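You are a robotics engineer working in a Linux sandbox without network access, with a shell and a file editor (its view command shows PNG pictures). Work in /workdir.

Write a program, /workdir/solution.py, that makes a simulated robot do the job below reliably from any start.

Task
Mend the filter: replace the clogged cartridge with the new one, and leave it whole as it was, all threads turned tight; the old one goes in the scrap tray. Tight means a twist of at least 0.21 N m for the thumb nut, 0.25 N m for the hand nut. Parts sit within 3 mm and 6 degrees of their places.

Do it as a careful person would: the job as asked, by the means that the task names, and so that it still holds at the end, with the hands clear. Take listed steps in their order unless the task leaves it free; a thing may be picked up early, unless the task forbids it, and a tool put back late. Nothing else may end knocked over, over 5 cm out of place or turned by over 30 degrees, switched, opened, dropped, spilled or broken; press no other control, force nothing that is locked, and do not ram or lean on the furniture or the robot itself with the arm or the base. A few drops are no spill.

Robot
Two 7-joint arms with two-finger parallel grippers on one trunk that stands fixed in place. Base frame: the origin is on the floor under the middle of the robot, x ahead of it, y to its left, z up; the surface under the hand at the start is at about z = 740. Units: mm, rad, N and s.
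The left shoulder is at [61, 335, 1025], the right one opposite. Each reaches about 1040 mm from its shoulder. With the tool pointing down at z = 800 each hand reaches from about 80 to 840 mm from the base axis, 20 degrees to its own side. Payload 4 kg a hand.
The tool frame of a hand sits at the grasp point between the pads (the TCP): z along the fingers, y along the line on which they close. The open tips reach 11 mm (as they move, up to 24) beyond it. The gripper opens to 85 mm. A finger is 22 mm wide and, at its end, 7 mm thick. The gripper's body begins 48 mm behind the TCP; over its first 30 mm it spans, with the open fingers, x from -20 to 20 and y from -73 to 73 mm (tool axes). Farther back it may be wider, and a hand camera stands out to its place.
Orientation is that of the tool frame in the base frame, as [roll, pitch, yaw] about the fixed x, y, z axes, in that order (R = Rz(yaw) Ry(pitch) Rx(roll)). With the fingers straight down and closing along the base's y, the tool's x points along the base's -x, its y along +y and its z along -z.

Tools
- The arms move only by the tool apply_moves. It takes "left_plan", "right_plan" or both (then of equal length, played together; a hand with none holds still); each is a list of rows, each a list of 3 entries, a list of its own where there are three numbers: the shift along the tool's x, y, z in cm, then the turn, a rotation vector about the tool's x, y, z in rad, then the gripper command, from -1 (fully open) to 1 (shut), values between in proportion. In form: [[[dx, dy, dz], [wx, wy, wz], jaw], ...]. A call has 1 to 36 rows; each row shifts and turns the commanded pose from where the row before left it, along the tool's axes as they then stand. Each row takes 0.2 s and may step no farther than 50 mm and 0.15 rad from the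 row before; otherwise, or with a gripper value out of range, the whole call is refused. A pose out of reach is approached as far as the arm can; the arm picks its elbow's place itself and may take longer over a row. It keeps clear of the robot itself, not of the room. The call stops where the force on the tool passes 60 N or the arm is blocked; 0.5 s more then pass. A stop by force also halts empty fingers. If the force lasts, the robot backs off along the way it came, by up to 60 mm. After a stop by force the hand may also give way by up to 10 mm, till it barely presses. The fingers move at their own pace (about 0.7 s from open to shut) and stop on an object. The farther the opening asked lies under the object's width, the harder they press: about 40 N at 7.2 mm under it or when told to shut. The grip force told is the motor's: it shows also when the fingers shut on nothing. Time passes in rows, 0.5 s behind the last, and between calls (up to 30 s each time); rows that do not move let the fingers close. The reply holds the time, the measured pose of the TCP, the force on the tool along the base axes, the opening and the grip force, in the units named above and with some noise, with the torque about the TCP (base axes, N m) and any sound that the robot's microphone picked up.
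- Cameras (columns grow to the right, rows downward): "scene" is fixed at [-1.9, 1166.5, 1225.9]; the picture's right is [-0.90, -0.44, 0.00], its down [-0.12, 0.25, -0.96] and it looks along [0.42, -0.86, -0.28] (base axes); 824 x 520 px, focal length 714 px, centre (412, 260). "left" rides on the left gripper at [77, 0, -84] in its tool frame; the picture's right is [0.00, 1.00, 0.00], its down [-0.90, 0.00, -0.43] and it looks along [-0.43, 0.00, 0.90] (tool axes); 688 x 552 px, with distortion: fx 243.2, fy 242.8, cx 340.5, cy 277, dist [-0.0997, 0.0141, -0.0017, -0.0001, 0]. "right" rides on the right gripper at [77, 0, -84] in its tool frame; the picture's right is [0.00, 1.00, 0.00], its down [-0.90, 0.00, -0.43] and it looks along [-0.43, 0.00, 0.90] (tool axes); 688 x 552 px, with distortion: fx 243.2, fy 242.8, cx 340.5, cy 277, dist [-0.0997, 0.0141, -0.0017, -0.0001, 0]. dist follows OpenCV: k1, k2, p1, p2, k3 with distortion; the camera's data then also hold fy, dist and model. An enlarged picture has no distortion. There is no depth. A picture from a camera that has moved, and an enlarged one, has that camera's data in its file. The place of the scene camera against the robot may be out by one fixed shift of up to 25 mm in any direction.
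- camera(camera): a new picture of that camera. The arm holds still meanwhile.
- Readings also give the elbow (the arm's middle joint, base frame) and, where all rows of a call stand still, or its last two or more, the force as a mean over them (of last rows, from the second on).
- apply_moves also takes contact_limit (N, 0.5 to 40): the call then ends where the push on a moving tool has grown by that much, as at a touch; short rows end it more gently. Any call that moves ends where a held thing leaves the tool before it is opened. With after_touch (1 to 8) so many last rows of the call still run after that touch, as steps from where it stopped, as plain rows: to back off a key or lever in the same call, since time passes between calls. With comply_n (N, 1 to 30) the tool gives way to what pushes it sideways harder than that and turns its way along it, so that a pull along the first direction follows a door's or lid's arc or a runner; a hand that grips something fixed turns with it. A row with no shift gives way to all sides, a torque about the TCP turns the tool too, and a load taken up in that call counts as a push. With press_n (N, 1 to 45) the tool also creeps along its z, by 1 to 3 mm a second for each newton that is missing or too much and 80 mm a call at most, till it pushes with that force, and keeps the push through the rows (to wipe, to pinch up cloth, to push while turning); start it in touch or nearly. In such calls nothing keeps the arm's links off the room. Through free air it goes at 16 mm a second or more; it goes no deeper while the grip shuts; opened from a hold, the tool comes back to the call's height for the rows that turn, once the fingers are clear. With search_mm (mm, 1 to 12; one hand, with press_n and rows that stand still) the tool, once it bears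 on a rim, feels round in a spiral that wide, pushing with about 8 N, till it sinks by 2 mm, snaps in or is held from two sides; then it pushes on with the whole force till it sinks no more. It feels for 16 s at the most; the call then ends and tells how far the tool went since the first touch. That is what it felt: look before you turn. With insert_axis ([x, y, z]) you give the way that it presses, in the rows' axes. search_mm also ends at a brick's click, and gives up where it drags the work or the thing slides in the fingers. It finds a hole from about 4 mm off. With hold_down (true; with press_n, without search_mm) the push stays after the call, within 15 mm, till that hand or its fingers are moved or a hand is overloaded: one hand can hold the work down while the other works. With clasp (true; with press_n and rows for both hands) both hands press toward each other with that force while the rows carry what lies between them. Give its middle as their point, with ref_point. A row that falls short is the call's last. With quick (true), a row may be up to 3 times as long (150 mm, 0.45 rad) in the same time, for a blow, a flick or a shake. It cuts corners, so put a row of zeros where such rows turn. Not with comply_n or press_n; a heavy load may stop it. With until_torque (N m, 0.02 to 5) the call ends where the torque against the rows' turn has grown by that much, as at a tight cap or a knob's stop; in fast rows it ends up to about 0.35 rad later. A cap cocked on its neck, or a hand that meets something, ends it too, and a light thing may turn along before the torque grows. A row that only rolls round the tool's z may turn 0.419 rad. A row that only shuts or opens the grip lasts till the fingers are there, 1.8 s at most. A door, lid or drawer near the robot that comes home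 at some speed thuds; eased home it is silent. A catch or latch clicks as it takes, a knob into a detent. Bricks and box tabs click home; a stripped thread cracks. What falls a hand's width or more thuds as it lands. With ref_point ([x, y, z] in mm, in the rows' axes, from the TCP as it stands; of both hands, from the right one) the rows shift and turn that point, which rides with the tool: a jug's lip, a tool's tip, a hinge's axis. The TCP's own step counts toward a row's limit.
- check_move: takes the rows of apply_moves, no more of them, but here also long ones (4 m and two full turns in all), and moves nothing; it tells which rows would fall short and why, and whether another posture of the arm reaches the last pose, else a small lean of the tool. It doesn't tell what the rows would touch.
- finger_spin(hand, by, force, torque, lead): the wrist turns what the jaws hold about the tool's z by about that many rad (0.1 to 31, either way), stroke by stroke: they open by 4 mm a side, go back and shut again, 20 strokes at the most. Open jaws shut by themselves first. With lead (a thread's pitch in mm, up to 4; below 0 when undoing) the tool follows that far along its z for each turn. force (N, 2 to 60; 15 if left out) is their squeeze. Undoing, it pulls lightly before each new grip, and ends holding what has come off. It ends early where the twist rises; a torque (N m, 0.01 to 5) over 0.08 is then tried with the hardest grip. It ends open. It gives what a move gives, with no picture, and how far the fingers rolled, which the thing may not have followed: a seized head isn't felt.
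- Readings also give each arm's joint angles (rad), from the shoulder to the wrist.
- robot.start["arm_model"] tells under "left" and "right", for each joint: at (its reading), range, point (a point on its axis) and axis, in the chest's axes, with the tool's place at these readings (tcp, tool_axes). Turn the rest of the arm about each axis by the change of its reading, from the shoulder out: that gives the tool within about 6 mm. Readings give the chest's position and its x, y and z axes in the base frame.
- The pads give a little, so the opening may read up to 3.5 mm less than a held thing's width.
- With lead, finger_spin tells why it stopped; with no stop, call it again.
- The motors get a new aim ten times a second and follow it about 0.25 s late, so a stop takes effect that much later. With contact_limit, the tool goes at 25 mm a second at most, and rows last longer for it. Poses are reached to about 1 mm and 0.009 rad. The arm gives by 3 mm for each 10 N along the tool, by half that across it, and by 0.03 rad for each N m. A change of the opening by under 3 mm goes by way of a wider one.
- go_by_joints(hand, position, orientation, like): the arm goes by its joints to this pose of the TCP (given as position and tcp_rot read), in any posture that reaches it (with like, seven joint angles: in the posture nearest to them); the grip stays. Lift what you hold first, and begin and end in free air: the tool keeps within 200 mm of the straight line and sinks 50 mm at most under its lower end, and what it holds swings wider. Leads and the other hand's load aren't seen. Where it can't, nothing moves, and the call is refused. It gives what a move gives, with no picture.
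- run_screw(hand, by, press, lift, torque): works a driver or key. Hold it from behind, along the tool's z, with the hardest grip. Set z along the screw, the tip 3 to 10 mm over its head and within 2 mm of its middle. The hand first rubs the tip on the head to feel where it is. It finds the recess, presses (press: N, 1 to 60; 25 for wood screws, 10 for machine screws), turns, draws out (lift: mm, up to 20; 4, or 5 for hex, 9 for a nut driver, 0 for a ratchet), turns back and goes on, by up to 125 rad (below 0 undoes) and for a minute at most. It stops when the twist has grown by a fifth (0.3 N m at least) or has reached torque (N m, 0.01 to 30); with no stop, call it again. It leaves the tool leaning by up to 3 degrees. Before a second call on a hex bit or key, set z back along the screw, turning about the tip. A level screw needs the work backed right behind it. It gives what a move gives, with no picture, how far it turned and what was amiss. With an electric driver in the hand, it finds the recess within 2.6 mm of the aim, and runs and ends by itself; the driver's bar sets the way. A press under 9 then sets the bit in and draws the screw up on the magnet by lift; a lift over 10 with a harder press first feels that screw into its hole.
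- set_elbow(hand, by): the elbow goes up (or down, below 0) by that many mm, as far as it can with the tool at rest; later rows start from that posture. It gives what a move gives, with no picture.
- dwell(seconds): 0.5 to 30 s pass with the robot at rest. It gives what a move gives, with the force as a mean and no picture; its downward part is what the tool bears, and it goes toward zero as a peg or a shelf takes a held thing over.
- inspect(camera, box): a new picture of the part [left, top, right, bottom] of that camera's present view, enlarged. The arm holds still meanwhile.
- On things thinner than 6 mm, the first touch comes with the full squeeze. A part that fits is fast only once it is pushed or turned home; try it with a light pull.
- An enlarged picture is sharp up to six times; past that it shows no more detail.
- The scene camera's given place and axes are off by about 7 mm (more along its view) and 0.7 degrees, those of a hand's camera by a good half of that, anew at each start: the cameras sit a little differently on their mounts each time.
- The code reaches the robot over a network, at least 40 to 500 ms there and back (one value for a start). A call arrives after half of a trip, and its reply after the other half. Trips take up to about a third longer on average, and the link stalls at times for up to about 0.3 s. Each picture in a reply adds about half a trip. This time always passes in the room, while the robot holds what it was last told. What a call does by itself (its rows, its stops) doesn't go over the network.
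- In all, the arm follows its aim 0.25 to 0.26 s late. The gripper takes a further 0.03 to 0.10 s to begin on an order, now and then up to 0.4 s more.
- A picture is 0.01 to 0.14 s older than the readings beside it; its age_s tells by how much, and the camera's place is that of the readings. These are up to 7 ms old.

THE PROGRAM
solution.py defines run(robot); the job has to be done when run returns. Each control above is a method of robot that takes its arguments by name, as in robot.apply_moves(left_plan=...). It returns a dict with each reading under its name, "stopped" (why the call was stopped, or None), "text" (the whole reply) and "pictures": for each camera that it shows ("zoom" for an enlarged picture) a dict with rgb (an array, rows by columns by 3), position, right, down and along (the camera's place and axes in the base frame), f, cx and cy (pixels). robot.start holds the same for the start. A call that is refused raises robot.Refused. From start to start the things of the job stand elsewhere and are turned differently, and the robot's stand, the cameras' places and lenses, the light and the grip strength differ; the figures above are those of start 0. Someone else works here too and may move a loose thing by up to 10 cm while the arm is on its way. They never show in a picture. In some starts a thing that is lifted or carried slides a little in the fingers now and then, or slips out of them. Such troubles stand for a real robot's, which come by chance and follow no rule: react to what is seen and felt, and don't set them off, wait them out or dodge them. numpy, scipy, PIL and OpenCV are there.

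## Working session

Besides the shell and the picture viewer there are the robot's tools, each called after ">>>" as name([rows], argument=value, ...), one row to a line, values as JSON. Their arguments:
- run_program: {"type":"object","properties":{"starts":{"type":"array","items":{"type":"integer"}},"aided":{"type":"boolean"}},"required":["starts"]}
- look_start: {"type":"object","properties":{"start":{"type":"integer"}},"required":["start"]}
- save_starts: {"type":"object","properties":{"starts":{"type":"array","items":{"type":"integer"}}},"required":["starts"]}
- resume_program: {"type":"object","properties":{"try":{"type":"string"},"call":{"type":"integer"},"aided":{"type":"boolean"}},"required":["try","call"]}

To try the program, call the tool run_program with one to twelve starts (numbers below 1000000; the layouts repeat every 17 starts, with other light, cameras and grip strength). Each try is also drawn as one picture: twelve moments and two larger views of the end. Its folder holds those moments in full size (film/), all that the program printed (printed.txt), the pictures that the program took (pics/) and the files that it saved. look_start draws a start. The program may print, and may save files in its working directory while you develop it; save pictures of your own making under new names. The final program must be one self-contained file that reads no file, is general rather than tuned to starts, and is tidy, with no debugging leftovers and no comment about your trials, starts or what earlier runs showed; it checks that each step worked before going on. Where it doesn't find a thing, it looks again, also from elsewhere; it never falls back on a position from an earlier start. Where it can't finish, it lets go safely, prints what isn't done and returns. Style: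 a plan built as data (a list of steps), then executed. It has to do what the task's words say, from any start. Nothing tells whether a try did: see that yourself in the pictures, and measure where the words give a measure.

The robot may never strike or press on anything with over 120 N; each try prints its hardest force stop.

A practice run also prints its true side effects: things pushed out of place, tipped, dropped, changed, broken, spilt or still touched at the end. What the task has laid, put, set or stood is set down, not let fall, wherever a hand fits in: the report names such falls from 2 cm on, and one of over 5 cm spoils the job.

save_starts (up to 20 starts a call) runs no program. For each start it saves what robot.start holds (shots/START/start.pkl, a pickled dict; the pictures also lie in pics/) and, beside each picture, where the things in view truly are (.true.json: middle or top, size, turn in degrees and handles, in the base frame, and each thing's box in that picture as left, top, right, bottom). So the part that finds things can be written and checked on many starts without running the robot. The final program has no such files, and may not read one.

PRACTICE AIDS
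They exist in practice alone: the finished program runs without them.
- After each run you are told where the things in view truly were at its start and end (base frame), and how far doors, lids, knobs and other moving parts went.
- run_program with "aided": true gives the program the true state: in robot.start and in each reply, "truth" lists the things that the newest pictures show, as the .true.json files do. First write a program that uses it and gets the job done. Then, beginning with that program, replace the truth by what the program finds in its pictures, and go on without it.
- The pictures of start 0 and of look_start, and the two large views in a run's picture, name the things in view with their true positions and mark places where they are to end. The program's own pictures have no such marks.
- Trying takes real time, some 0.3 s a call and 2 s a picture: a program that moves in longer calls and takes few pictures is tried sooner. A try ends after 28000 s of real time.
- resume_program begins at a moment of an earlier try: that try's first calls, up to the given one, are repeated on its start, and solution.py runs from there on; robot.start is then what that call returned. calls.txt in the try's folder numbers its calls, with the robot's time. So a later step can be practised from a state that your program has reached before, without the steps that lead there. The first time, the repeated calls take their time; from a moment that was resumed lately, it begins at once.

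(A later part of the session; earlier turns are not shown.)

```bash
cd /workdir && cat src/20_sight.py src/22_fallen.py
```

```text
# ---------------------------------------------------------------- seeing

def ramp(value, zero, one):
    return np.clip((value - zero) / (one - zero), 0.0, 1.0)


def grid(x_range, y_range, cell):
    return np.dstack(np.meshgrid(np.arange(*x_range, cell), np.arange(*y_range, cell), indexing="ij"))


def patch(middle, half, cell):
    return grid((middle[0] - half, middle[0] + half + cell / 2), (middle[1] - half, middle[1] + half + cell / 2), cell)


def ring_mean(image, inner, outer):
    """The mean over a ring round each cell; the radii are in cells."""
    size = math.ceil(outer)
    distance = np.hypot(*np.mgrid[-size:size + 1, -size:size + 1])
    kernel = ((distance >= inner) & (distance <= outer)).astype(np.float32)
    return cv2.filter2D(image.astype(np.float32), -1, kernel / kernel.sum(), borderType=cv2.BORDER_CONSTANT)


def grown(image, margin):
    """The highest value within a margin round each cell of the map."""
    size = 2 * round(margin / CELL) + 1
    return cv2.dilate(image.astype(np.float32), cv2.getStructuringElement(cv2.MORPH_ELLIPSE, (size, size)))


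def peak(score):
    return np.unravel_index(np.argmax(score), score.shape)


MAP = grid((90.0, 990.0), (-810.0, 810.0), CELL)


def disc(middle, radius):
    return np.linalg.norm(MAP - middle, axis=2) < radius


def slab(middle, yaw, size):
    return (np.abs((MAP - middle) @ turn([0.0, 0.0, yaw])[:2, :2]) < np.divide(size, 2)).all(axis=2)


def map_values(image, xy):
    cells = np.clip(np.round((xy - MAP[0, 0]) / CELL).astype(int), 0, np.array(image.shape[:2]) - 1)
    return image[cells[..., 0], cells[..., 1]]


# How much a spot looks like a colour, from its brightness and its redness and blueness against the table's.
COLOURS = {
    "black": lambda light, red, blue: ramp(-light, 0.0, 1.0) * ramp(red, 0.5, 0.25),
    "white": lambda light, red, blue: 4 * ramp(light + 1.5 * (np.minimum(red, 0.12) + np.minimum(blue, 0.22)), -1, 1.5),
    "yellow": lambda light, red, blue: ramp(-blue, 0.05, 0.45) * ramp(red, 0.6, 0.4),
    "orange": lambda light, red, blue: ramp(red, 0.3, 0.55) * ramp(-blue, 0.05, 0.25),
    "red": lambda light, red, blue: ramp(red, 0.35, 0.8),
    "blue": lambda light, red, blue: ramp(blue, 0.2, 0.5),
    "brown": lambda light, red, blue: (ramp(red - blue, 0.08, 0.3) * ramp(red + 0.45 * light, 0.45, 0.3)
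                                       * ramp(blue, -0.6, -0.45) * ramp(light, -1.5, -1.1)),
}


class View:
    """A picture and where it was taken from. `mount` is the camera's true shift and turn on the hand."""

    def __init__(self, picture, tool=np.eye(3), mount=np.zeros(6), rows=None):
        self.picture, self.tool, self.rows = picture, tool, rows or picture["rgb"].shape[0] - 2
        logs = np.log(picture["rgb"].astype(np.float32) + 10.0)
        self.tones = cv2.GaussianBlur(
            np.dstack([logs.mean(axis=2), logs[..., 0] - logs[..., 1], logs[..., 2] - logs[..., 1]]), (0, 0), 0.7)
        self.set_mount(mount)

    def set_mount(self, mount):
        axes = np.array([self.picture[name] for name in ("right", "down", "along")], float).T
        self.axes = turn(self.tool @ mount[3:]) @ axes
        self.place = self.picture["position"] + self.tool @ mount[:3]

    def project(self, xy, z):
        """The pixels of points at height z, and which of them are in the picture."""
        lens = self.picture
        xy = np.asarray(xy, float)
        ray = (np.concatenate([xy, np.broadcast_to(z, xy.shape[:-1])[..., None]], axis=-1) - self.place) @ self.axes
        ahead = ray[..., 2] > 0.45 * np.linalg.norm(ray, axis=-1)
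        x, y = np.moveaxis(ray[..., :2] / np.where(ahead, ray[..., 2], 1e6)[..., None], -1, 0)
        if "dist" in lens:
            k1, k2, p1, p2, k3 = lens["dist"]
            r2 = x * x + y * y
            k = 1 + r2 * (k1 + r2 * (k2 + r2 * k3))
            x, y = x * k + 2 * p1 * x * y + p2 * (r2 + 2 * x * x), y * k + p1 * (r2 + 2 * y * y) + 2 * p2 * x * y
        u, v = lens["cx"] + lens["f"] * x, lens["cy"] + lens.get("fy", lens["f"]) * y
        return u, v, ahead & (u > 1) & (v > 1) & (u < self.tones.shape[1] - 2) & (v < self.rows)

    def rays(self, xy, z):
        return (np.column_stack([xy, np.full(len(xy), z)]) - self.place) @ self.axes

    def land(self, rays, z):
        """Where rays, given in the camera's axes, come to height z."""
        ways = rays @ self.axes.T
        return self.place[:2] + ways[:, :2] * ((z - self.place[2]) / ways[:, 2:])

    def sample(self, xy, z, image=None):
        u, v, seen = self.project(xy, z)
        image = self.tones if image is None else image
        return cv2.remap(image, u.astype(np.float32), v.astype(np.float32), cv2.INTER_LINEAR), seen

    def table_tones(self):
        tones, seen = self.sample(grid((280.0, 600.0), (-450.0, 600.0), 8.0), TABLE)
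        return np.median(tones[seen] if seen.any() else self.tones.reshape(-1, 3), axis=0)

    def colour(self, name, xy, z):
        tones, seen = self.sample(xy, z)
        return COLOURS[name](*np.moveaxis(tones - self.table_tones, -1, 0)) * seen, seen

    def seen(self):
        return self.project(MAP, TABLE)[2]

    def bare(self):
        """The cells of the map that show the table with nothing on it: the largest stretch without edges."""
        smooth = cv2.GaussianBlur(self.tones, (0, 0), 1.0)
        steps = [cv2.Sobel(smooth, -1, *order, scale=0.125) for order in ((1, 0), (0, 1))]
        edges = np.sqrt(sum(step * step for step in steps).sum(axis=2))
        edges, seen = self.sample(MAP, TABLE, cv2.dilate(edges, np.ones((3, 3))))
        light, red, blue = np.moveaxis(self.sample(MAP, TABLE, smooth)[0] - self.table_tones, -1, 0)
        table_like = (light > -0.9) & (np.hypot(red, blue) < 0.25)
        plain = seen & table_like & (edges < max(0.018, 3.0 * np.median(edges[seen])))
        count, labels, stats, _ = cv2.connectedComponentsWithStats(plain.astype(np.uint8), connectivity=4)
        if count < 2:
            return plain
        return labels == 1 + np.argmax(stats[1:, cv2.CC_STAT_AREA])


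def footprint(part, yaw, margin, cell):
    """A mask of the part's top face, grown by a margin."""
    half = math.ceil((BAR.radius + 20 if part is BAR else part.face + 20) / cell)
    xy = np.dstack(np.mgrid[-half:half + 1, -half:half + 1]) * cell
    if part is BAR:
        along, across = np.abs(xy @ unit(yaw)), np.abs(xy @ unit(yaw + math.pi / 2))
        return (along <= BAR.radius + margin) & (across <= BAR.face + margin)
    return np.linalg.norm(xy, axis=2) <= part.face + margin


def colour_scores(view, part, xy, z):
    """How well the part's colour and shape stand out at each cell, and at which yaw."""
    cell = xy[1, 0, 0] - xy[0, 0, 0]
    likeness, seen = view.colour(part.colour, xy, z)
    yaws = np.radians(np.arange(0, 180, 6) if part is BAR else [0])
    scores = []
    for yaw in yaws:
        inside = footprint(part, yaw, -2.0, cell)
        rim = footprint(part, yaw, 14.0, cell) & ~footprint(part, yaw, 4.0, cell)
        kernel = (inside / inside.sum() - rim / rim.sum()).astype(np.float32)
        scores.append(cv2.filter2D(likeness.astype(np.float32), -1, kernel))
    whole = ring_mean(seen, 0, (part.face + 14) / cell) > 0.99
    return np.max(scores, axis=0) * whole, yaws[np.argmax(scores, axis=0)]


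def best_cells(score, xy, count, apart, least):
    """The highest peaks of a score, some way apart."""
    score = score.copy()
    for _ in range(count):
        cell = peak(score)
        if score[cell] <= least:
            return
        yield cell
        score[np.linalg.norm(xy - xy[cell], axis=2) < apart] = -np.inf


def filter_places(views, bare):
    """Where the closed filter may stand: a patch that hides the table, with a dark bowl, yellow bar and black nut."""
    def mean_over_views(colour, z, inner, outer):
        looks = [view.colour(colour, MAP, z) for view in views]
        total = sum(ring_mean(likeness, inner / CELL, outer / CELL) for likeness, _ in looks)
        return total / np.maximum(sum(seen for _, seen in looks), 1)

    score = (ramp(ring_mean(~bare, 0, 75 / CELL), 0.7, 1.0) * ramp(ring_mean(bare, 110 / CELL, 140 / CELL), 0.1, 0.7)
             * ramp(mean_over_views("yellow", TABLE + BAR.seat + BAR.height, 0, 50), 0.0, 0.1)
             * mean_over_views("black", TABLE + COVER.seat, 35, 62)
             * (0.3 + mean_over_views("black", TABLE + HAND_NUT.seat + HAND_NUT.height, 0, 16)))
    return [MAP[cell] for cell in best_cells(score, MAP, 3, 80.0, 0.03)]


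def bowl_place(view, near, reach):
    """The middle of the filter's dark bowl, within `reach` of a guess."""
    cell = max(0.5, reach / 50)
    band = 8 * cell
    xy = patch(near, reach + BOWL_RADIUS + band, cell)
    light = view.sample(xy, BOWL_TOP)[0][..., 0]
    dark = ramp(light, *np.percentile(light, 75) - [0.0, 1.0])
    inside, outside = (ring_mean(dark, r / cell, (r + band) / cell) for r in (BOWL_RADIUS - band, BOWL_RADIUS))
    return xy[peak((inside - outside) * (np.linalg.norm(xy - near, axis=2) < reach))]


def tray_place(views):
    """The middle of the tray and the way that its long side runs, or None: an orange rim with bare table round it."""
    found = []
    for view in views:
        orange = view.colour("orange", MAP, TABLE + TRAY_SIZE[2])[0] > 0.3
        count, labels = cv2.connectedComponents(binary_closing(orange, np.ones((5, 5))).astype(np.uint8))
        open_round = ring_mean(view.bare, 110 / CELL, 130 / CELL)
        for label in range(1, count):
            middle, sides, angle = cv2.minAreaRect(MAP[labels == label].astype(np.float32))
            middle, yaw = np.array(middle), math.radians(angle + 90 * (sides[0] < sides[1]))
            if np.abs(np.sort(sides)[::-1] - TRAY_SIZE[:2]).max() < 22 and map_values(open_round, middle) > 0.5:
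                found.append((map_values(open_round, middle) - math.dist(middle, view.place[:2]) / 500, middle, yaw))
    return max(found, key=lambda tray: tray[0])[1:] if found else None


def tray_is_filled(view, middle, yaw):
    """Whether a patch inside the tray is less orange than the rest."""
    redness = ring_mean(view.sample(MAP, TABLE + TRAY_SIZE[2])[0][..., 1], 0, 9 / CELL)
    inside = redness[slab(middle, yaw, np.subtract(TRAY_SIZE[:2], 44))]
    return np.median(inside) - inside.min() > 0.16


def islands(bare):
    """The small gaps in the bare table."""
    _, labels, stats, _ = cv2.connectedComponentsWithStats((~bare).astype(np.uint8), connectivity=4)
    return ~bare & (stats[:, cv2.CC_STAT_AREA] < (80 / CELL) ** 2)[labels]


def loose_places(view, part, bare):
    """How likely the part is to stand at each cell, and at which yaw: its colour, over a gap in the bare table."""
    score, yaws = colour_scores(view, part, MAP, TABLE + part.height)
    covered = ring_mean(~bare, 0, part.face / CELL)
    open_round = ring_mean(bare, (part.radius + 14) / CELL, (part.radius + 32) / CELL)
    return score * ramp(covered, -0.1, 0.8) * ramp(open_round, 0.3, 0.9), yaws


def outline(part):
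    """Points round the part's top face, and the way out of the face at each."""
    if part is not BAR:
        normals = unit(np.linspace(0, 2 * math.pi, 90, endpoint=False)).T
        return part.face * normals, normals
    sides = [([x, y * BAR.face], [0, y]) for y in (-1, 1) for x in np.linspace(-42, 42, 29)]
    ends = [([x * (BAR.radius - 1), y], [x, 0]) for x in (-1, 1) for y in np.linspace(-6, 6, 9)]
    return tuple(np.array(sides + ends, float).transpose(1, 0, 2))


def edge_offsets(view, points, normals, z, reach):
    """How far out from each point the first clear edge lies; nan where there is none."""
    step = 0.1
    offsets = np.arange(-reach - 0.5, reach + 0.5, step)
    tangents = normals[:, ::-1] * [-1, 1]
    lines = points[:, None] + offsets[:, None] * normals[:, None]
    samples = [view.sample(lines + side * tangents[:, None], z) for side in np.linspace(-0.5, 0.5, 5)]
    profiles = np.mean([tones for tones, _ in samples], axis=0)
    blur = max(0.15, (view.place[2] - z) / view.picture["f"]) / step
    slope = np.linalg.norm(gaussian_filter1d(profiles, blur, axis=1, order=1, mode="nearest"), axis=2) * blur
    floor = np.maximum(max(0.008, 3.0 * np.percentile(slope, 30)), 0.2 * slope.max(axis=1, keepdims=True))
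    crest = (slope[:, 1:-1] > floor) & (slope[:, 1:-1] >= slope[:, :-2]) & (slope[:, 1:-1] > slope[:, 2:])
    return np.where(crest.any(axis=1) & samples[2][1].all(axis=1), offsets[1 + crest.argmax(axis=1)], np.nan)


@dataclass
class Fit:
    xy: np.ndarray
    yaw: float
    swell: float            # how much farther out the edge lies than it should
    share: float            # of the outline that agrees
    points: np.ndarray

    @property
    def good(self):
        return self.share > 0.55 and abs(self.swell) < 1.2


def fit_outline(view, part, xy, z, yaw=0.0):
    """Lay the outline of the part's top face on its edges, from a guess within a few mm."""
    model, ways = outline(part)
    xy, swell = np.array(xy, float), 0.0
    for reach in (4.5, 3.0, 2.0, 1.5):
        spin = turn([0.0, 0.0, yaw])[:2, :2]
        arms, normals = (model + swell * ways) @ spin.T, ways @ spin.T
        offsets = edge_offsets(view, xy + arms, normals, z, reach)
        found = np.isfinite(offsets)
        if found.sum() < 15:
            return Fit(xy, yaw, swell, 0.0, arms[:0])
        levers = arms[:, 0] * normals[:, 1] - arms[:, 1] * normals[:, 0]
        effect = np.column_stack([normals, levers / 30.0, np.ones(len(arms))])[found]
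        picks = np.random.default_rng(0).integers(found.sum(), size=(200, 6))
        trials = (np.linalg.pinv(effect[picks], rcond=0.02) @ offsets[found][picks][..., None])[..., 0]
        costs = np.minimum(np.abs(trials @ effect.T - offsets[found]), 0.5).mean(axis=1)
        change = trials[np.argmin(costs + 0.05 * np.abs(swell + trials[:, 3]))]
        for _ in range(3):
            agree = np.abs(effect @ change - offsets[found]) < 0.45
            change = np.linalg.lstsq(effect[agree], offsets[found][agree], rcond=0.02)[0]
        points = (xy + arms + offsets[:, None] * normals)[found][agree]
        xy, yaw, swell = xy + change[:2], yaw + change[2] / 30.0, float(np.clip(swell + change[3], -3.0, 3.0))
    return Fit(xy, yaw, swell, agree.sum() / len(model), points)


def locate(view, part, xy, z, yaw=0.0, reach=12.0):
    """The part's top face in a close picture, within `reach` of a guess, or None."""
    cell = 0.5
    model, ways = outline(part)
    steps = round(reach / cell)
    area = patch(xy, np.abs(model).max() + reach + 8, cell)
    tones, seen = view.sample(area, z)
    slopes = np.array(np.gradient(cv2.GaussianBlur(tones, (0, 0), 1.2), axis=(0, 1))) * seen[..., None]
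    guesses = []
    for trial_yaw in yaw + np.radians([-6, -3, 0, 3, 6] if part is BAR else [0]):
        spin = turn([0.0, 0.0, trial_yaw])[:2, :2]
        votes = 0.0
        for point, way in zip(model[::2] @ spin.T, ways[::2] @ spin.T):
            i, j = np.round((xy + point - area[0, 0]) / cell).astype(int)
            across = np.tensordot(way, slopes[:, i - steps:i + steps + 1, j - steps:j + steps + 1], 1)
            votes = votes + np.tanh(np.linalg.norm(across, axis=2) / 0.03)
        places = patch(xy, steps * cell, cell)
        guesses += [(votes[best], places[best], trial_yaw) for best in best_cells(votes, places, 3, 3.0, 0.0)]
    guesses.sort(key=lambda guess: -guess[0])
    fits = [fit_outline(view, part, place, z, trial_yaw) for _, place, trial_yaw in guesses[:3]]
    return max((fit for fit in fits if fit.good), key=lambda fit: fit.share - 0.2 * abs(fit.swell), default=None)


def calibrate(sightings, z, radius, guess):
    """The camera's mount and the middle of a disc, from views and the points on its rim in each."""
    rays = [view.rays(points, z) for view, points in sightings]

    def misses(values):
        rims = []
        for (view, _), ray in zip(sightings, rays):
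            view.set_mount(values[:6])
            rims.append(np.linalg.norm(view.land(ray, z) - values[6:8], axis=1) - radius - values[8])
        return np.concatenate([*rims, values[:3] / 5.0, values[3:6] / 0.01, values[8:] / 0.3])

    result = least_squares(misses, [0.0] * 6 + [*guess, 0.0], x_scale=[1, 1, 1, 0.01, 0.01, 0.01, 1, 1, 1])
    return result.x[:6], result.x[6:8], float(np.std(result.fun[:-7]))


# ---------------------------------------------------------------- seeing a part that fell

WAYS = np.exp(1j * np.arange(48) * math.tau / 48)


def newly_covered(views, relief, bare):
    """The cells of the table that were free and that the views now show covered, though nothing known stands there."""
    seen = sum(view.seen for view in views)
    covered = sum(view.seen & ~view.bare for view in views)
    free = bare & (grown(relief, 9.0) <= TABLE)
    return binary_opening(free & (seen >= 2) & (covered >= 0.75 * seen), np.ones((3, 3)))


def fallen_places(views, part, relief, bare, near):
    """Where a part that fell may lie, the likeliest first: spots of its colour, above all on newly covered table."""
    size = np.abs(corners(part)).max() / CELL
    covered = newly_covered(views, relief, bare)
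    highest = grown(relief, 21.0) + part.height + part.width
    levels = TABLE + np.array([10.0, 25.0, 40.0, 60.0, 85.0, 105.0, 120.0, 140.0, 165.0])
    scores = []
    for z in levels:
        total, count = 0.0, 0
        for view in views:
            likeness, seen = view.colour(part.colour, MAP, z)
            spot = ring_mean(likeness, 0, size) - ring_mean(likeness, size + 1, size + 5)
            whole = ring_mean(seen, 0, size + 5) > 0.99
            total, count = total + np.sqrt(np.maximum(spot, 0)) * whole, count + whole
        scores.append(total / np.maximum(count, 2) * (z < highest))
    level = levels[np.argmax(scores, axis=0)]
    within, round_it = ring_mean(covered, 0, size + 2), ring_mean(covered, size + 5, size + 10)
    likely = np.maximum(ramp(within, 0.0, 0.4), 0.6 * (bare | (grown(relief, 30.0) > TABLE)))
    score = likely * np.max(scores, axis=0) + 0.25 * (within - round_it)
    score *= 0.6 + 0.4 * np.exp(-np.linalg.norm(MAP - near, axis=2) / 150.0)
    return [np.array([*MAP[cell], level[cell]]) for cell in best_cells(score, MAP, 20, 40.0, 0.05)]


@functools.cache
def corners(part):
    """Points round both ends of the piece that a part is gripped by, about the middle of that piece."""
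    rim = [(way.real * part.width / 2, way.imag * part.width / 2) for way in WAYS[::2]]
    if part is BAR:
        rim = [(x * along, y * across) for along, across in ((49, 8), (45, 12)) for x in (-1, 1) for y in (-1, 1)]
    return np.array([(x, y, end * part.piece / 2) for x, y in rim for end in (-1, 1)])


def silhouettes(view, part, middles, axes):
    """For each pose, pixels round the piece's silhouette and the way out at each, as complex numbers."""
    points = middles[:, None] + corners(part) @ axes.transpose(0, 2, 1)
    u, v, _ = view.project(points[..., :2], points[..., 2])
    centre = (u + 1j * v).mean(axis=1, keepdims=True)
    arms = u + 1j * v - centre
    lengthwise = np.exp(1j * np.angle(arms @ corners(part)[:, 0 if part is BAR else 2]))[:, None]
    support = ((arms / lengthwise)[..., None] / WAYS).real.max(axis=1)
    rays = np.exp(1j * np.angle(WAYS.real * max(part.piece / part.width, 1 + 2 * (part is BAR)) + 1j * WAYS.imag))
    reach = support[:, None] / np.maximum((rays[:, None] / WAYS).real, 1e-3)
    return centre + lengthwise * rays * reach.min(axis=2), lengthwise * WAYS[reach.argmin(axis=2)]


def pose_scores(view, part, middles, axes, gap):
    """How well each pose's silhouette parts the part's colour from what is round it, judged `gap` to either side."""
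    edge, out = silhouettes(view, part, middles, axes)
    out *= gap * view.picture["f"] / np.linalg.norm(middles[0] - view.place)
    inner, outer = (cv2.remap(view.tones, at.real.astype(np.float32), at.imag.astype(np.float32), cv2.INTER_LINEAR,
                              borderMode=cv2.BORDER_REPLICATE) for at in (edge - out, edge + out))
    within, without = (COLOURS[part.colour](*np.moveaxis(tones - view.table_tones, -1, 0)) for tones in (inner, outer))
    contrast = np.tanh(np.linalg.norm(inner - outer, axis=2) / 0.15)
    return (contrast * ramp(within, -1.0, 1.0) + np.tanh(2 * (within - without))).mean(axis=1) / 2


def breed_pose(views, part, middle, axes, resting):
    """The score, middle and axes of the best pose near a given one. A resting pose only slides and spins."""
    random = np.random.default_rng(0)
    loose = float(not resting)
    freedom = np.array([[[0.7, 0.7, 1.2 * loose]], [np.array([loose, loose, 1.0]) * 0.8 / np.abs(corners(part)).max()]])
    middles, axes = np.array([middle], float), np.array([axes])
    for spread in np.geomspace(6.0, 0.25, 22):
        parents = np.arange(120) % len(middles)
        change = random.normal(size=(2, len(parents), 3)) * spread * freedom
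        change[:, :len(middles)] = 0.0
        middles, axes = middles[parents] + change[0], turn(change[1]) @ axes[parents]
        scores = np.mean([pose_scores(view, part, middles, axes, 0.6 + spread) for view in views], axis=0)
        best = np.argsort(-scores)[:8]
        middles, axes = middles[best], axes[best]
    return scores.max() - 0.12 * loose, middles[0], axes[0]


def fit_pose(views, part, guess, floor):
    """The score, middle and axes of the part's piece near a guess: standing or lying on a floor, or leaning somehow."""
    standing = (0.0, part.height - part.piece / 2)
    lying = standing if part is BAR else (math.pi / 2, part.radius)
    starts = [(Rotation.from_euler("xyz", [roll, 0.0, math.radians(yaw)]).as_matrix(), floor + rest)
              for yaw, (roll, rest) in ((0, standing), (30, lying), (75, lying), (120, lying), (165, lying))]
    resting = max((breed_pose(views, part, [*guess[:2], z], axes, True) for axes, z in starts), key=lambda fit: fit[0])
    starts = [resting[1:]] + [(guess, axes) for axes, _ in starts]
    leaning = [breed_pose(views, part, *start, False) for start in starts]
    NOTE("   poses", round(resting[0], 2), [round(fit[0], 2) for fit in leaning])
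    return max([resting, *leaning], key=lambda fit: fit[0])


def top_end(views, part, middle, axes):
    """The way from the foot of a fitted part to its top, as far as its shape tells."""
    if part.tell:
        width, piece, rise = part.tell
        ends = middle + np.outer([rise, -rise], axes[:, 2])
        other = replace(part, width=width, piece=piece)
        first, second = sum(pose_scores(view, other, ends, np.array([axes] * 2), 1.0) for view in views)
        NOTE("tell", first, second)
        return axes[:, 2] * math.copysign(1.0, first - second)
    return axes[:, 2] * math.copysign(1.0, axes[2, 2])


def shows_mark(view, part, xy, z):
    """Whether a face shows the ring that is on the part's underside."""
    radii = part.mark + np.arange(-2.5, 2.5, 0.2)
    light = view.sample(xy + radii[:, None, None] * np.column_stack([WAYS.real, WAYS.imag]), z)[0][..., 0]
    NOTE("   mark", part.name, np.median(np.ptp(light, axis=0)))
    return np.median(np.ptp(light, axis=0)) > 0.22
```

```bash
cd /workdir && sed -n 1,460p src/30_job.py
```

```text
# ---------------------------------------------------------------- the job

class Job:
    """What the robot knows of the things, and the steps of the plan."""

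    def __init__(self, robot):
        self.robot = robot
        self.faults = (Trouble, robot.Refused, ValueError)      # the last where a fit has nothing to go by
        self.hands = {side: Hand(robot, side) for side in ("left", "right")}
        self.hand = self.hands["left"]
        self.first = {hand: (View(robot.start["pictures"][side], hand.rot), hand.pos)
                      for side, hand in self.hands.items()}      # the first picture of each hand, and where its TCP was
        self.mount = np.zeros(6)
        self.bare = None            # the table that was free at the start
        self.axis = None            # of the filter's rod
        self.inlet = 0.0            # the way from the rod to the cartridge that is changed
        self.facing = 0.0           # the heading of the hand along the bar in the filter
        self.tray = None            # its middle and yaw
        self.fitted = [CARBON, OLD, BAR, THUMB_NUT, COVER, WASHER, HAND_NUT]
        self.raised = {HAND_NUT: 0.0, THUMB_NUT: 0.0}    # over their seats
        self.places = {}            # of the parts that stand on the table
        self.yaws = dict.fromkeys([NEW, *self.fitted], 0.0)
        self.spots = {}             # kept free for parts to be put on
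        self.lost = set()
        self.balked = []            # poses of the hand in which a fallen part could not be taken
        self.scrapped = False

    # ------------------------------------------------------------ looking

    def look(self):
        side = self.hand.side
        return View(self.robot.camera(camera=side)["pictures"][side], self.hand.rot, self.mount, rows=FINGER_ROW)

    def look_closely(self, xy, z, radius):
        hand = self.hand
        lens, tcp = self.first[hand]
        ring = np.column_stack([xy + radius * unit(np.arange(8) * math.pi / 4).T, np.full(8, z)])
        ring = tcp + (ring - hand.pos) @ hand.rot @ lens.tool.T
        pixels = np.array(lens.project(ring[:, :2], ring[:, 2])[:2])
        size = np.array(lens.tones.shape[1::-1])
        half = np.minimum(np.maximum(np.ptp(pixels, axis=1) / 2, size / 12), size / 2 - 1)
        middle = np.clip((pixels.min(axis=1) + pixels.max(axis=1)) / 2, half, size - half - 1)
        box = [int(v) for v in (*(middle - half), *(middle + half))]
        view = View(self.robot.inspect(camera=hand.side, box=box)["pictures"]["zoom"], hand.rot, self.mount)
        view.table_tones = lens.table_tones
        return view

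    def sight(self, part, xy, foot, yaw=0.0, reach=10.0):
        """The part's outline in a close look at where it is thought to be, or None."""
        z = foot + part.height
        return locate(self.look_closely(xy, z, outline(part)[0].max() + reach + 6), part, xy, z, yaw, reach)

    def hover(self, xy, height=HIGH):
        """Bring the camera straight over a place, or as near to that as the arm gets."""
        xy = np.maximum(xy, [NEAREST, -np.inf])
        heading = self.hand.easy_heading(xy)
        with contextlib.suppress(OutOfReach):
            self.travel(self.hand.reachable([*(xy + CAMERA_BEHIND * unit(heading)), height]), heading)

    def look_down_on(self, xy, height=HIGH):
        self.hover(xy, height)
        return self.look()

    def stands(self, xy):
        """Pictures of a place, then from places round it."""
        yield self.look_down_on(xy)
        for shift in ((0, 130), (0, -130), (-130, 0), (110, 0), (0, 300), (0, -300)):
            yield self.look_down_on(xy + shift, HIGH + 50)

    def stands_all_over(self, xy):
        """The same, and then from all over the table."""
        yield from self.stands(xy)
        for x, y in itertools.product((NEAREST, 520.0), (-600.0, -350.0, -100.0, 150.0, 350.0)):
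            yield self.look_down_on([x, self.hand.shoulder[1] + y * self.hand.outward], HIGH + 50)

    def pick_out(self, view, part, bare, near=None):
        """The part on the table in this picture, proved by its outline, or None."""
        score, yaws = loose_places(view, part, bare)
        score *= ~disc(self.axis, 85)
        if near is not None:
            score *= 0.5 + 0.5 * ramp(np.linalg.norm(MAP - near, axis=2), 300, 100)
        for cell in best_cells(score, MAP, 3, 25.0, 0.15):
            fit = self.sight(part, MAP[cell], TABLE, yaws[cell])
            if fit:
                fit.yaw = aligned(fit.yaw, self.yaws[part])
                self.places[part], self.yaws[part] = fit.xy, fit.yaw
                return fit
        return None

    def find(self, part):
        """Look for a part on the table. Gives its outline and a picture from straight over it."""
        near = self.places.get(part, self.axis)
        for view in self.stands_all_over(near):
            fit = self.pick_out(view, part, view.bare, near)
            if fit:
                return fit, (view if np.linalg.norm(fit.xy - view.place[:2]) < 50 else self.look_down_on(fit.xy))
        raise Lost(part, "does not stand on the table")

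    def find_filter(self):
        """See where the filter stands now, by the topmost part on it."""
        top = self.fitted[-1]
        for view in self.stands(self.axis):
            middle = bowl_place(view, self.axis, 150.0)
            if top in (CARBON, OLD, NEW):
                if self.find_caps(view, middle):
                    return
                continue
            for guess in (self.axis, middle):
                fit = self.sight(top, guess, self.foot(top), self.bar_yaw(view, guess), reach=15.0)
                if fit and (fit.share > 0.75 or math.dist(fit.xy, self.axis) < 3.0):
                    return self.follow(top, fit)
        raise Trouble("the filter is not to be seen")

    def bar_yaw(self, view, xy):
        yaws = colour_scores(view, BAR, patch(xy, 90.0, 1.5), self.foot(BAR) + BAR.height)[1]
        return yaws[len(yaws) // 2, len(yaws) // 2]

    def find_caps(self, view, middle):
        """Measure the open filter by its cartridges. The one that stays has the green cap."""
        ways = np.radians(np.arange(0, 360, 5))
        caps = [patch(middle + SPIGOT * unit(way), 10.0, 2.0) for way in ways]
        redness = np.array([view.sample(cap, self.foot(CARBON) + CARBON.height)[0][..., 1].mean() for cap in caps])
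        greenest = np.argmin(redness)
        NOTE("caps", np.degrees(ways[greenest]), redness[greenest], redness[greenest - 36], middle - self.axis)
        carbon = self.sight(CARBON, middle + SPIGOT * unit(ways[greenest]), self.foot(CARBON))
        if not carbon or redness[greenest - len(ways) // 2] - redness[greenest] < 0.2:
            return False
        if self.fitted[-1] is not CARBON:
            fit = self.sight(self.fitted[-1], 2 * middle - carbon.xy, self.foot(CARBON), reach=14.0)
            if not fit:
                return False
            other = fit.xy
        elif np.linalg.norm(carbon.xy - self.seat(CARBON)[0]) < 1.5:
            return True
        else:
            other = 2 * bowl_place(self.look_closely(middle, BOWL_TOP, 85.0), middle, 8.0) - carbon.xy
        self.axis, self.inlet = (carbon.xy + other) / 2, math.atan2(*(other - carbon.xy)[::-1])
        return True

    def follow(self, part, fit):
        """Take the filter's place from a part on it. One that is not threaded has some play."""
        shift = fit.xy - self.seat(part)[0]
        self.axis = self.axis + shift * (1.0 if part.lead or np.linalg.norm(shift) > 2.0 else 0.5)
        if part is BAR:
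            self.inlet = aligned(fit.yaw, self.inlet)

    def find_tray(self):
        """See where the tray stands now. Gives a picture from over it."""
        for view in self.stands_all_over(self.tray[0] if self.tray else self.axis):
            tray = tray_place([view])
            if tray:
                views = [view] if math.dist(tray[0], view.place[:2]) < 60 else [view, self.look_down_on(tray[0])]
                self.tray = tray_place(views)
                return views[-1]
        raise Trouble("the scrap tray is not to be seen")

    # ------------------------------------------------------------ finding the way

    def known_relief(self):
        """How high the filter, the tray and the parts stand at each cell of the map."""
        layers = [(slab(self.axis, self.inlet, (156, 156)), PLATE_TOP),
                  (slab(self.axis, self.inlet, (206, 16)), PIPE_TOP),
                  (disc(self.axis, BOWL_RADIUS), BOWL_TOP),
                  (disc(self.axis, COVER.radius), TABLE + COVER.seat),
                  (disc(self.seat(NEW)[0], 7), SPIGOT_TOP),
                  (disc(self.axis, 5), ROD_TOP)]
        if self.tray:
            layers += [(slab(*self.tray, np.add(TRAY_SIZE[:2], margin)), z)
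                       for margin, z in ((6, TABLE + TRAY_SIZE[2]), (-16, TRAY_FLOOR))]
        height = np.full(MAP.shape[:2], TABLE, np.float32)
        for where, z in layers:
            height[where] = z
        things = [(part, self.seat(part)[0], self.inlet, self.foot(part)) for part in self.fitted]
        things += [(part, xy, self.yaws[part], TABLE) for part, xy in self.places.items()]
        for part, xy, yaw, foot in things:
            body = slab(xy, yaw, (2 * BAR.radius, BAR.width)) if part is BAR else disc(xy, part.width / 2)
            height = np.maximum(height, body * np.float32(foot + part.height + part.pip))
            if part is COVER:
                height = np.maximum(height, disc(xy, part.radius) * np.float32(foot + part.height - part.piece))
        return height

    def relief(self):
        """The same, with whatever else hides the table taken to lean back as the leaflet does."""
        known = self.known_relief()
        hidden = (np.cumsum(self.bare, axis=0) > 0) & ~self.bare & (grown(known, 18.0) <= TABLE)
        hidden = binary_opening(hidden, np.ones((13, 13)))
        depth = cv2.dilate(np.cumsum(hidden, axis=0, dtype=np.float32) * CELL, np.ones((1, 15))) * hidden
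        return np.maximum(known, TABLE + np.clip(LEAFLET_SLOPE * (depth - 9.0), 0.0, LEAFLET_HEIGHT))

    def travel(self, pos, heading, lean=0.0):
        """Take the empty hand up, over everything, and down to a pose."""
        hand = self.hand
        pos = np.array(pos, float)
        level = max(pos[2], HIGH)
        if np.linalg.norm(pos[:2] - hand.aim[:2]) > 15 or math.hypot(heading - hand.heading, lean - hand.lean) > 0.1:
            if hand.aim[2] < level - 1:
                hand.go(hand.reachable([*hand.aim[:2], level], hand.heading, hand.lean))
            hand.go(hand.reachable([*pos[:2], level], heading, lean), heading, lean)
        hand.go(pos, heading, lean, hold=2)

    def carry(self, pos, heading, lean=0.0, margin=9.0):
        """Take the held part to a pose. It stays close over the table and rises only to pass over things."""
        hand, part = self.hand, self.hand.load
        relief, highest = grown(self.relief(), margin), CLEAR + part.grip
        underside = np.array([(*(share * part.radius * unit(way)), -part.grip)
                              for share in (0.0, 0.4, 0.7, 1.0) for way in np.angle(WAYS)])

        def level(x, y, heading, lean):
            ahead = part.aside * unit(heading)
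            points = np.vstack([hand_skin(part.width) @ tool_axes(heading, lean).T, underside + [*ahead, 0.0]])
            z = (map_values(relief, points[:, :2] + [x, y]) - points[:, 2]).max() + GAP
            if np.linalg.norm([x, y] + ahead - self.axis) < 95.0 + part.radius:
                z = max(z, part.free + part.grip)
            return highest if hand.stretch(np.array([x, y, z]), heading, lean) else min(z, highest)

        poses = np.linspace([*hand.aim[:2], hand.heading, hand.lean], [*pos[:2], heading, lean], 50)
        levels = np.round([level(*pose) for pose in poses])
        levels = np.minimum(levels + (levels.min() - levels) % 42.0, levels.max())
        levels = np.minimum(np.maximum.accumulate(levels), np.maximum.accumulate(levels[::-1])[::-1])
        NOTE("carry", part.name, [(z - part.grip - TABLE, len(list(g))) for z, g in itertools.groupby(levels.tolist())])
        start = 0
        for z, legs in itertools.groupby(np.maximum(levels[:-1], levels[1:])):
            stop = start + len(list(legs))
            for pose in poses[[start, stop]]:
                goal = hand.reachable([*pose[:2], z], *pose[2:])
                if np.linalg.norm(goal - hand.aim) > 3.0 or abs(pose[2] - hand.heading) > 0.01:
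                    hand.go(goal, *pose[2:])
            start = stop
        hand.go(pos, heading, lean, hold=1)

    def lean_for(self, xy, heading, heights):
        """The least lean with which the hand reaches all these heights over a place, or None."""
        for lean in sorted(np.linspace(-0.48, 0.48, 25), key=abs):
            if not any(self.hand.stretch(np.array([*xy, z]), heading, lean) for z in heights):
                return float(lean)
        return None

    def choose_pose(self, view, part, xy, liked, yaw=None):
        """The heading and lean that leave the hand most room round a part on the table."""
        blocked = (view.seen & ~view.bare).astype(np.float32)
        if COVER in self.places and part is not COVER:
            blocked[disc(self.places[COVER], COVER.radius + 5)] = 3.0
        blocked = cv2.GaussianBlur(blocked, (0, 0), 2.0)
        easy = self.hand.easy_heading(xy)
        headings = easy + (np.linspace(-2.25, 2.25, 19) if yaw is None else wrap(yaw - easy + np.array([0, math.pi])))
        jaw = part.width / 2
        outposts = [(ahead, side * left, weight) for ahead in (-12, 12) for side in (-1, 1)
                    for left, weight in ((jaw + 12, 3.0), (jaw + 26, 2.0), (60, 1.0), (78, 1.0))]
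        outposts += [(ahead, left, 0.7) for ahead in (-65, -90, -115) for left in (-25, 0, 25)]
        options = []
        for heading in headings[np.abs(headings - easy) < SWING]:
            tcp = xy - part.aside * unit(heading)
            lean = self.lean_for(tcp, heading, [TABLE + part.grip, TABLE + part.grip + HOVER])
            if lean is not None:
                cost = 40 * abs(lean) + (0.8 * abs(heading - liked) if yaw is None else 4.0 * abs(wrap(heading - yaw)))
                sides = np.array([unit(heading), unit(heading + math.pi / 2)])
                cost += sum(weight * map_values(blocked, tcp + offset @ sides) for *offset, weight in outposts)
                options.append((cost, float(heading), lean))
        if not options:
            raise Trouble(f"the {part.name} is out of reach")
        return min(options)[1:]

    def choose_spot(self, part, taken=False):
        """The free place on the table that is best for a part: room all round, well in reach, near the filter."""
        room = cv2.distanceTransform((self.bare > taken).astype(np.uint8), cv2.DIST_L2, 5) * CELL
        score = ramp(room - part.radius, 0, 50 if part is COVER else 80)
        edge = np.argmax(self.bare, axis=0) * CELL + MAP[0, 0, 0]
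        score = np.minimum(score, ramp(MAP[..., 0] - np.median(edge[self.bare.any(axis=0)]), -100, 170))
        for other, xy in [*self.spots.items(), *self.places.items()]:
            if other is not part:
                gap = np.linalg.norm(MAP - xy, axis=2) - other.radius - part.radius
                liked = 100 if COVER in (part, other) else 75 if NEW in (part, other) else 55
                score = np.minimum(score, ramp(gap, 0, liked))
        reach = np.linalg.norm(MAP - self.hand.shoulder[:2], axis=2) - part.aside * np.array([[[1]], [[-1]]])
        score = np.minimum(score, np.minimum(ramp(reach[0], 255, 310), ramp(reach[1], 620, 570)))
        best = peak(score - np.linalg.norm(MAP - self.axis, axis=2) / 3000)
        if score[best] < 0.25:
            raise Trouble(f"there is no room on the table for the {part.name}")
        self.spots[part] = MAP[best]

    # ------------------------------------------------------------ gripping and letting go

    @staticmethod
    def over(part, xy, z, heading):
        """Where the TCP has to be for the middle of the held part to be over a place."""
        return np.array([*(xy - part.aside * unit(heading)), z])

    def let_go(self, part, rise=HOVER):
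        hand = self.hand
        hand.load = None
        hand.set_jaw(max(hand.width, part.width) + 14, 2)
        if not hand.to_height(hand.aim[2] + rise, step=20):
            raise Trouble(f"the hand did not come clear of the {part.name}")

    def grip(self, part, xy, foot, heading, lean=0.0, squeeze=85.0):
        """Take a last look at a part, lower the hand round it and shut the fingers."""
        hand = self.hand
        hand.jaw = jaw_for(part.width + 14)
        self.travel(self.over(part, xy, foot + part.grip + HOVER, heading), heading, lean)
        fit = self.sight(part, xy, foot, heading)
        if not fit:
            raise Trouble(f"the {part.name} is not where it was")
        if part is BAR:
            heading = self.yaws[part] = aligned(fit.yaw, heading)
        height = foot + part.grip
        hand.go(self.over(part, fit.xy, height + max(part.height + 30 - part.grip, 0) + 8, heading), heading, hold=1)
        hand.settle()
        hand.to_height(height, step=5, contact_limit=6)
        if hand.aim[2] > height + 2.0:
            hand.to_height(height + HOVER)
            raise Trouble(f"the fingers met something over the {part.name}")
        hand.settle(0.6)
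        hand.set_jaw(part.width - squeeze, 2)
        if abs(hand.width - part.width) > 4.0:
            self.let_go(part)
            raise Trouble(f"the fingers did not close on the {part.name}")
        hand.take(part)
        return fit

    def check_hold(self, part):
        """See that the part has not slid in the fingers."""
        hand = self.hand
        xy = hand.pos[:2] + part.aside * unit(hand.heading)
        fit = self.sight(part, xy, hand.pos[2] - part.grip, hand.heading, reach=6.0)
        NOTE("hold", part.name, fit and ((fit.xy - xy) @ turn([0, 0, hand.heading])[:2, :2]).round(2), fit and (round(fit.swell, 2), round(fit.share, 2)), hand.width)
        if not fit or np.linalg.norm(fit.xy - xy) > 2.8:
            raise Trouble(f"the {part.name} has slid in the fingers")

    def lower(self, lowest=TABLE + 10.0, force=4.0):
        """Lower the held part until it rests."""
        self.hand.to_height(lowest, step=5, contact_limit=force)
        NOTE("lower", self.hand.load.name, round(self.hand.pos[2] - self.hand.load.grip, 1), self.hand.force, self.hand.stopped)

    def clear_spot(self, part, liked):
        """With the hand still empty, see that the part's spot is free. Gives the heading to put it down with."""
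        taken = False
        for _ in range(5):
            if part not in self.spots:
                self.choose_spot(part, taken)
            spot = self.spots[part]
            view = self.look_down_on(spot)
            under = disc(spot, part.radius + 25)
            if (view.seen & ~view.bare)[under].mean() < 0.03:
                return self.choose_pose(view, part, spot, liked)[0]
            NOTE("spot taken", part.name, spot)
            taken = taken | (under & ~view.bare)
            del self.spots[part]
        raise Trouble(f"there is no free spot for the {part.name}")

    def put_down(self, part, heading):
        """Stand the held part on its spot."""
        spot = self.spots[part]
        self.carry(self.over(part, spot, TABLE + part.grip + GAP, heading), heading, self.hand.lean)
        self.lower()
        self.places[part], self.yaws[part] = self.spots.pop(part), heading
        self.let_go(part)
        if not self.sight(part, spot, TABLE, heading):
            raise Lost(part, "does not stand where it was put")

    def pick_up(self, part, liked):
        """Take a part from the table so that it hangs straight under an upright hand."""
        for _ in range(3):
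            fit, view = self.find(part)
            heading, lean = self.choose_pose(view, part, fit.xy, liked, fit.yaw if part is BAR else None)
            if lean:
                self.clear_spot(part, heading)
            self.grip(part, fit.xy, TABLE, heading, lean)
            del self.places[part]
            self.hand.go(self.hand.aim + [0, 0, GAP], step=10)
            if not lean:
                return
            self.put_down(part, self.hand.easy_heading(self.spots[part]))
        raise Trouble(f"the {part.name} could not be taken upright")

    # ------------------------------------------------------------ at the filter

    def foot(self, part):
        """The height of a part's foot while it is on the filter."""
        return TABLE + part.seat + self.raised.get(part, 0.0)

    def seat(self, part):
        """Where a part belongs in the filter, and the heading of a hand that misses the rod there."""
        aside = {OLD: SPIGOT, NEW: SPIGOT, CARBON: -SPIGOT, BAR: 0.0}.get(part)
        if aside is None:
            return self.axis, self.hand.easy_heading(self.axis)
        return self.axis + aside * unit(self.inlet), aligned(self.inlet, self.facing)

    def draw_off(self, part):
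        """Lift the held part straight up until it is free of the filter."""
        hand = self.hand
        start = hand.aim[2]
        if not hand.to_height(start + 12, step=4, contact_limit=10) or hand.force[2] < -8.0:
            hand.to_height(start, step=4, contact_limit=20)
            self.let_go(part)
            raise Trouble(f"the {part.name} does not come off")
        self.fitted.remove(part)
        hand.go([*hand.aim[:2], part.free + part.grip], step=20)

    def slide_on(self, part, heading):
        """Lower the held part over the rod or its spigot until it rests on its seat or on its thread."""
        hand = self.hand
        xy, foot = self.seat(part)[0], TABLE + part.seat + part.travel
        self.carry(self.over(part, xy, part.free + part.grip, heading), heading)
        self.check_hold(part)
        if part is COVER:
            hand.settle(1.5)
            hand.move(self.over(part, xy, foot + part.grip + 52, heading), step=20, hold=1)
        hand.settle()
        self.lower(foot + part.grip - 10, 6.0)
        if hand.pos[2] > foot + part.grip + 3.0:
            hand.feel_in()
            NOTE("felt in", hand.pos[2] - foot - part.grip, hand.pos[:2] - xy, hand.force, hand.stopped)
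        if abs(hand.pos[2] - foot - part.grip) > 4.0:
            raise Trouble(f"the {part.name} did not go on")
        self.fitted.append(part)
        self.raised[part] = part.travel

    def confirm(self, part):
        """See that a part sits in its place on the filter."""
        xy = self.seat(part)[0]
        fit = self.sight(part, xy, self.foot(part), self.inlet)
        if not fit or np.linalg.norm(fit.xy - xy) > 4.0:
            self.fitted.remove(part)
            raise Lost(part, "does not sit in its place")
        self.follow(part, fit)

    def still_threaded(self):
        """Pull lightly at the held nut; the hand goes back down if the thread holds."""
        hand = self.hand
        start = hand.aim[2]
        for lift in (PULL, 2 * PULL):
            hand.to_height(start + lift, hold=3)
            NOTE("pull", round(start, 1), lift, hand.force, hand.width)
            if hand.force[2] < -3.0:
                hand.to_height(start)
                return True
        return False

    def stroke(self, part, heading, **options):
        """Turn the held nut to this heading and go with its travel. False where the turn was cut short."""
        hand = self.hand
        before = hand.heading
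        whole = hand.move(hand.aim + [0, 0, part.lead * (heading - before) / math.tau], heading, **options)
        self.raised[part] += part.lead * (hand.heading - before) / math.tau
        NOTE("stroke", round(self.raised[part], 1), hand.pos - hand.aim, hand.force, hand.twist, round(hand.joints[6], 2), hand.stopped)
        return whole

    def wind_back(self, part, heading):
        """Open, turn back to this heading and shut again."""
        hand = self.hand
        hand.load = None
        hand.set_jaw(part.width + 10)
        hand.go([*self.axis, self.foot(part) + part.grip], heading, hold=1)
        hand.settle(0.8)
        hand.set_jaw(part.width - 5)
        hand.load = part
        hand.check_load()
```

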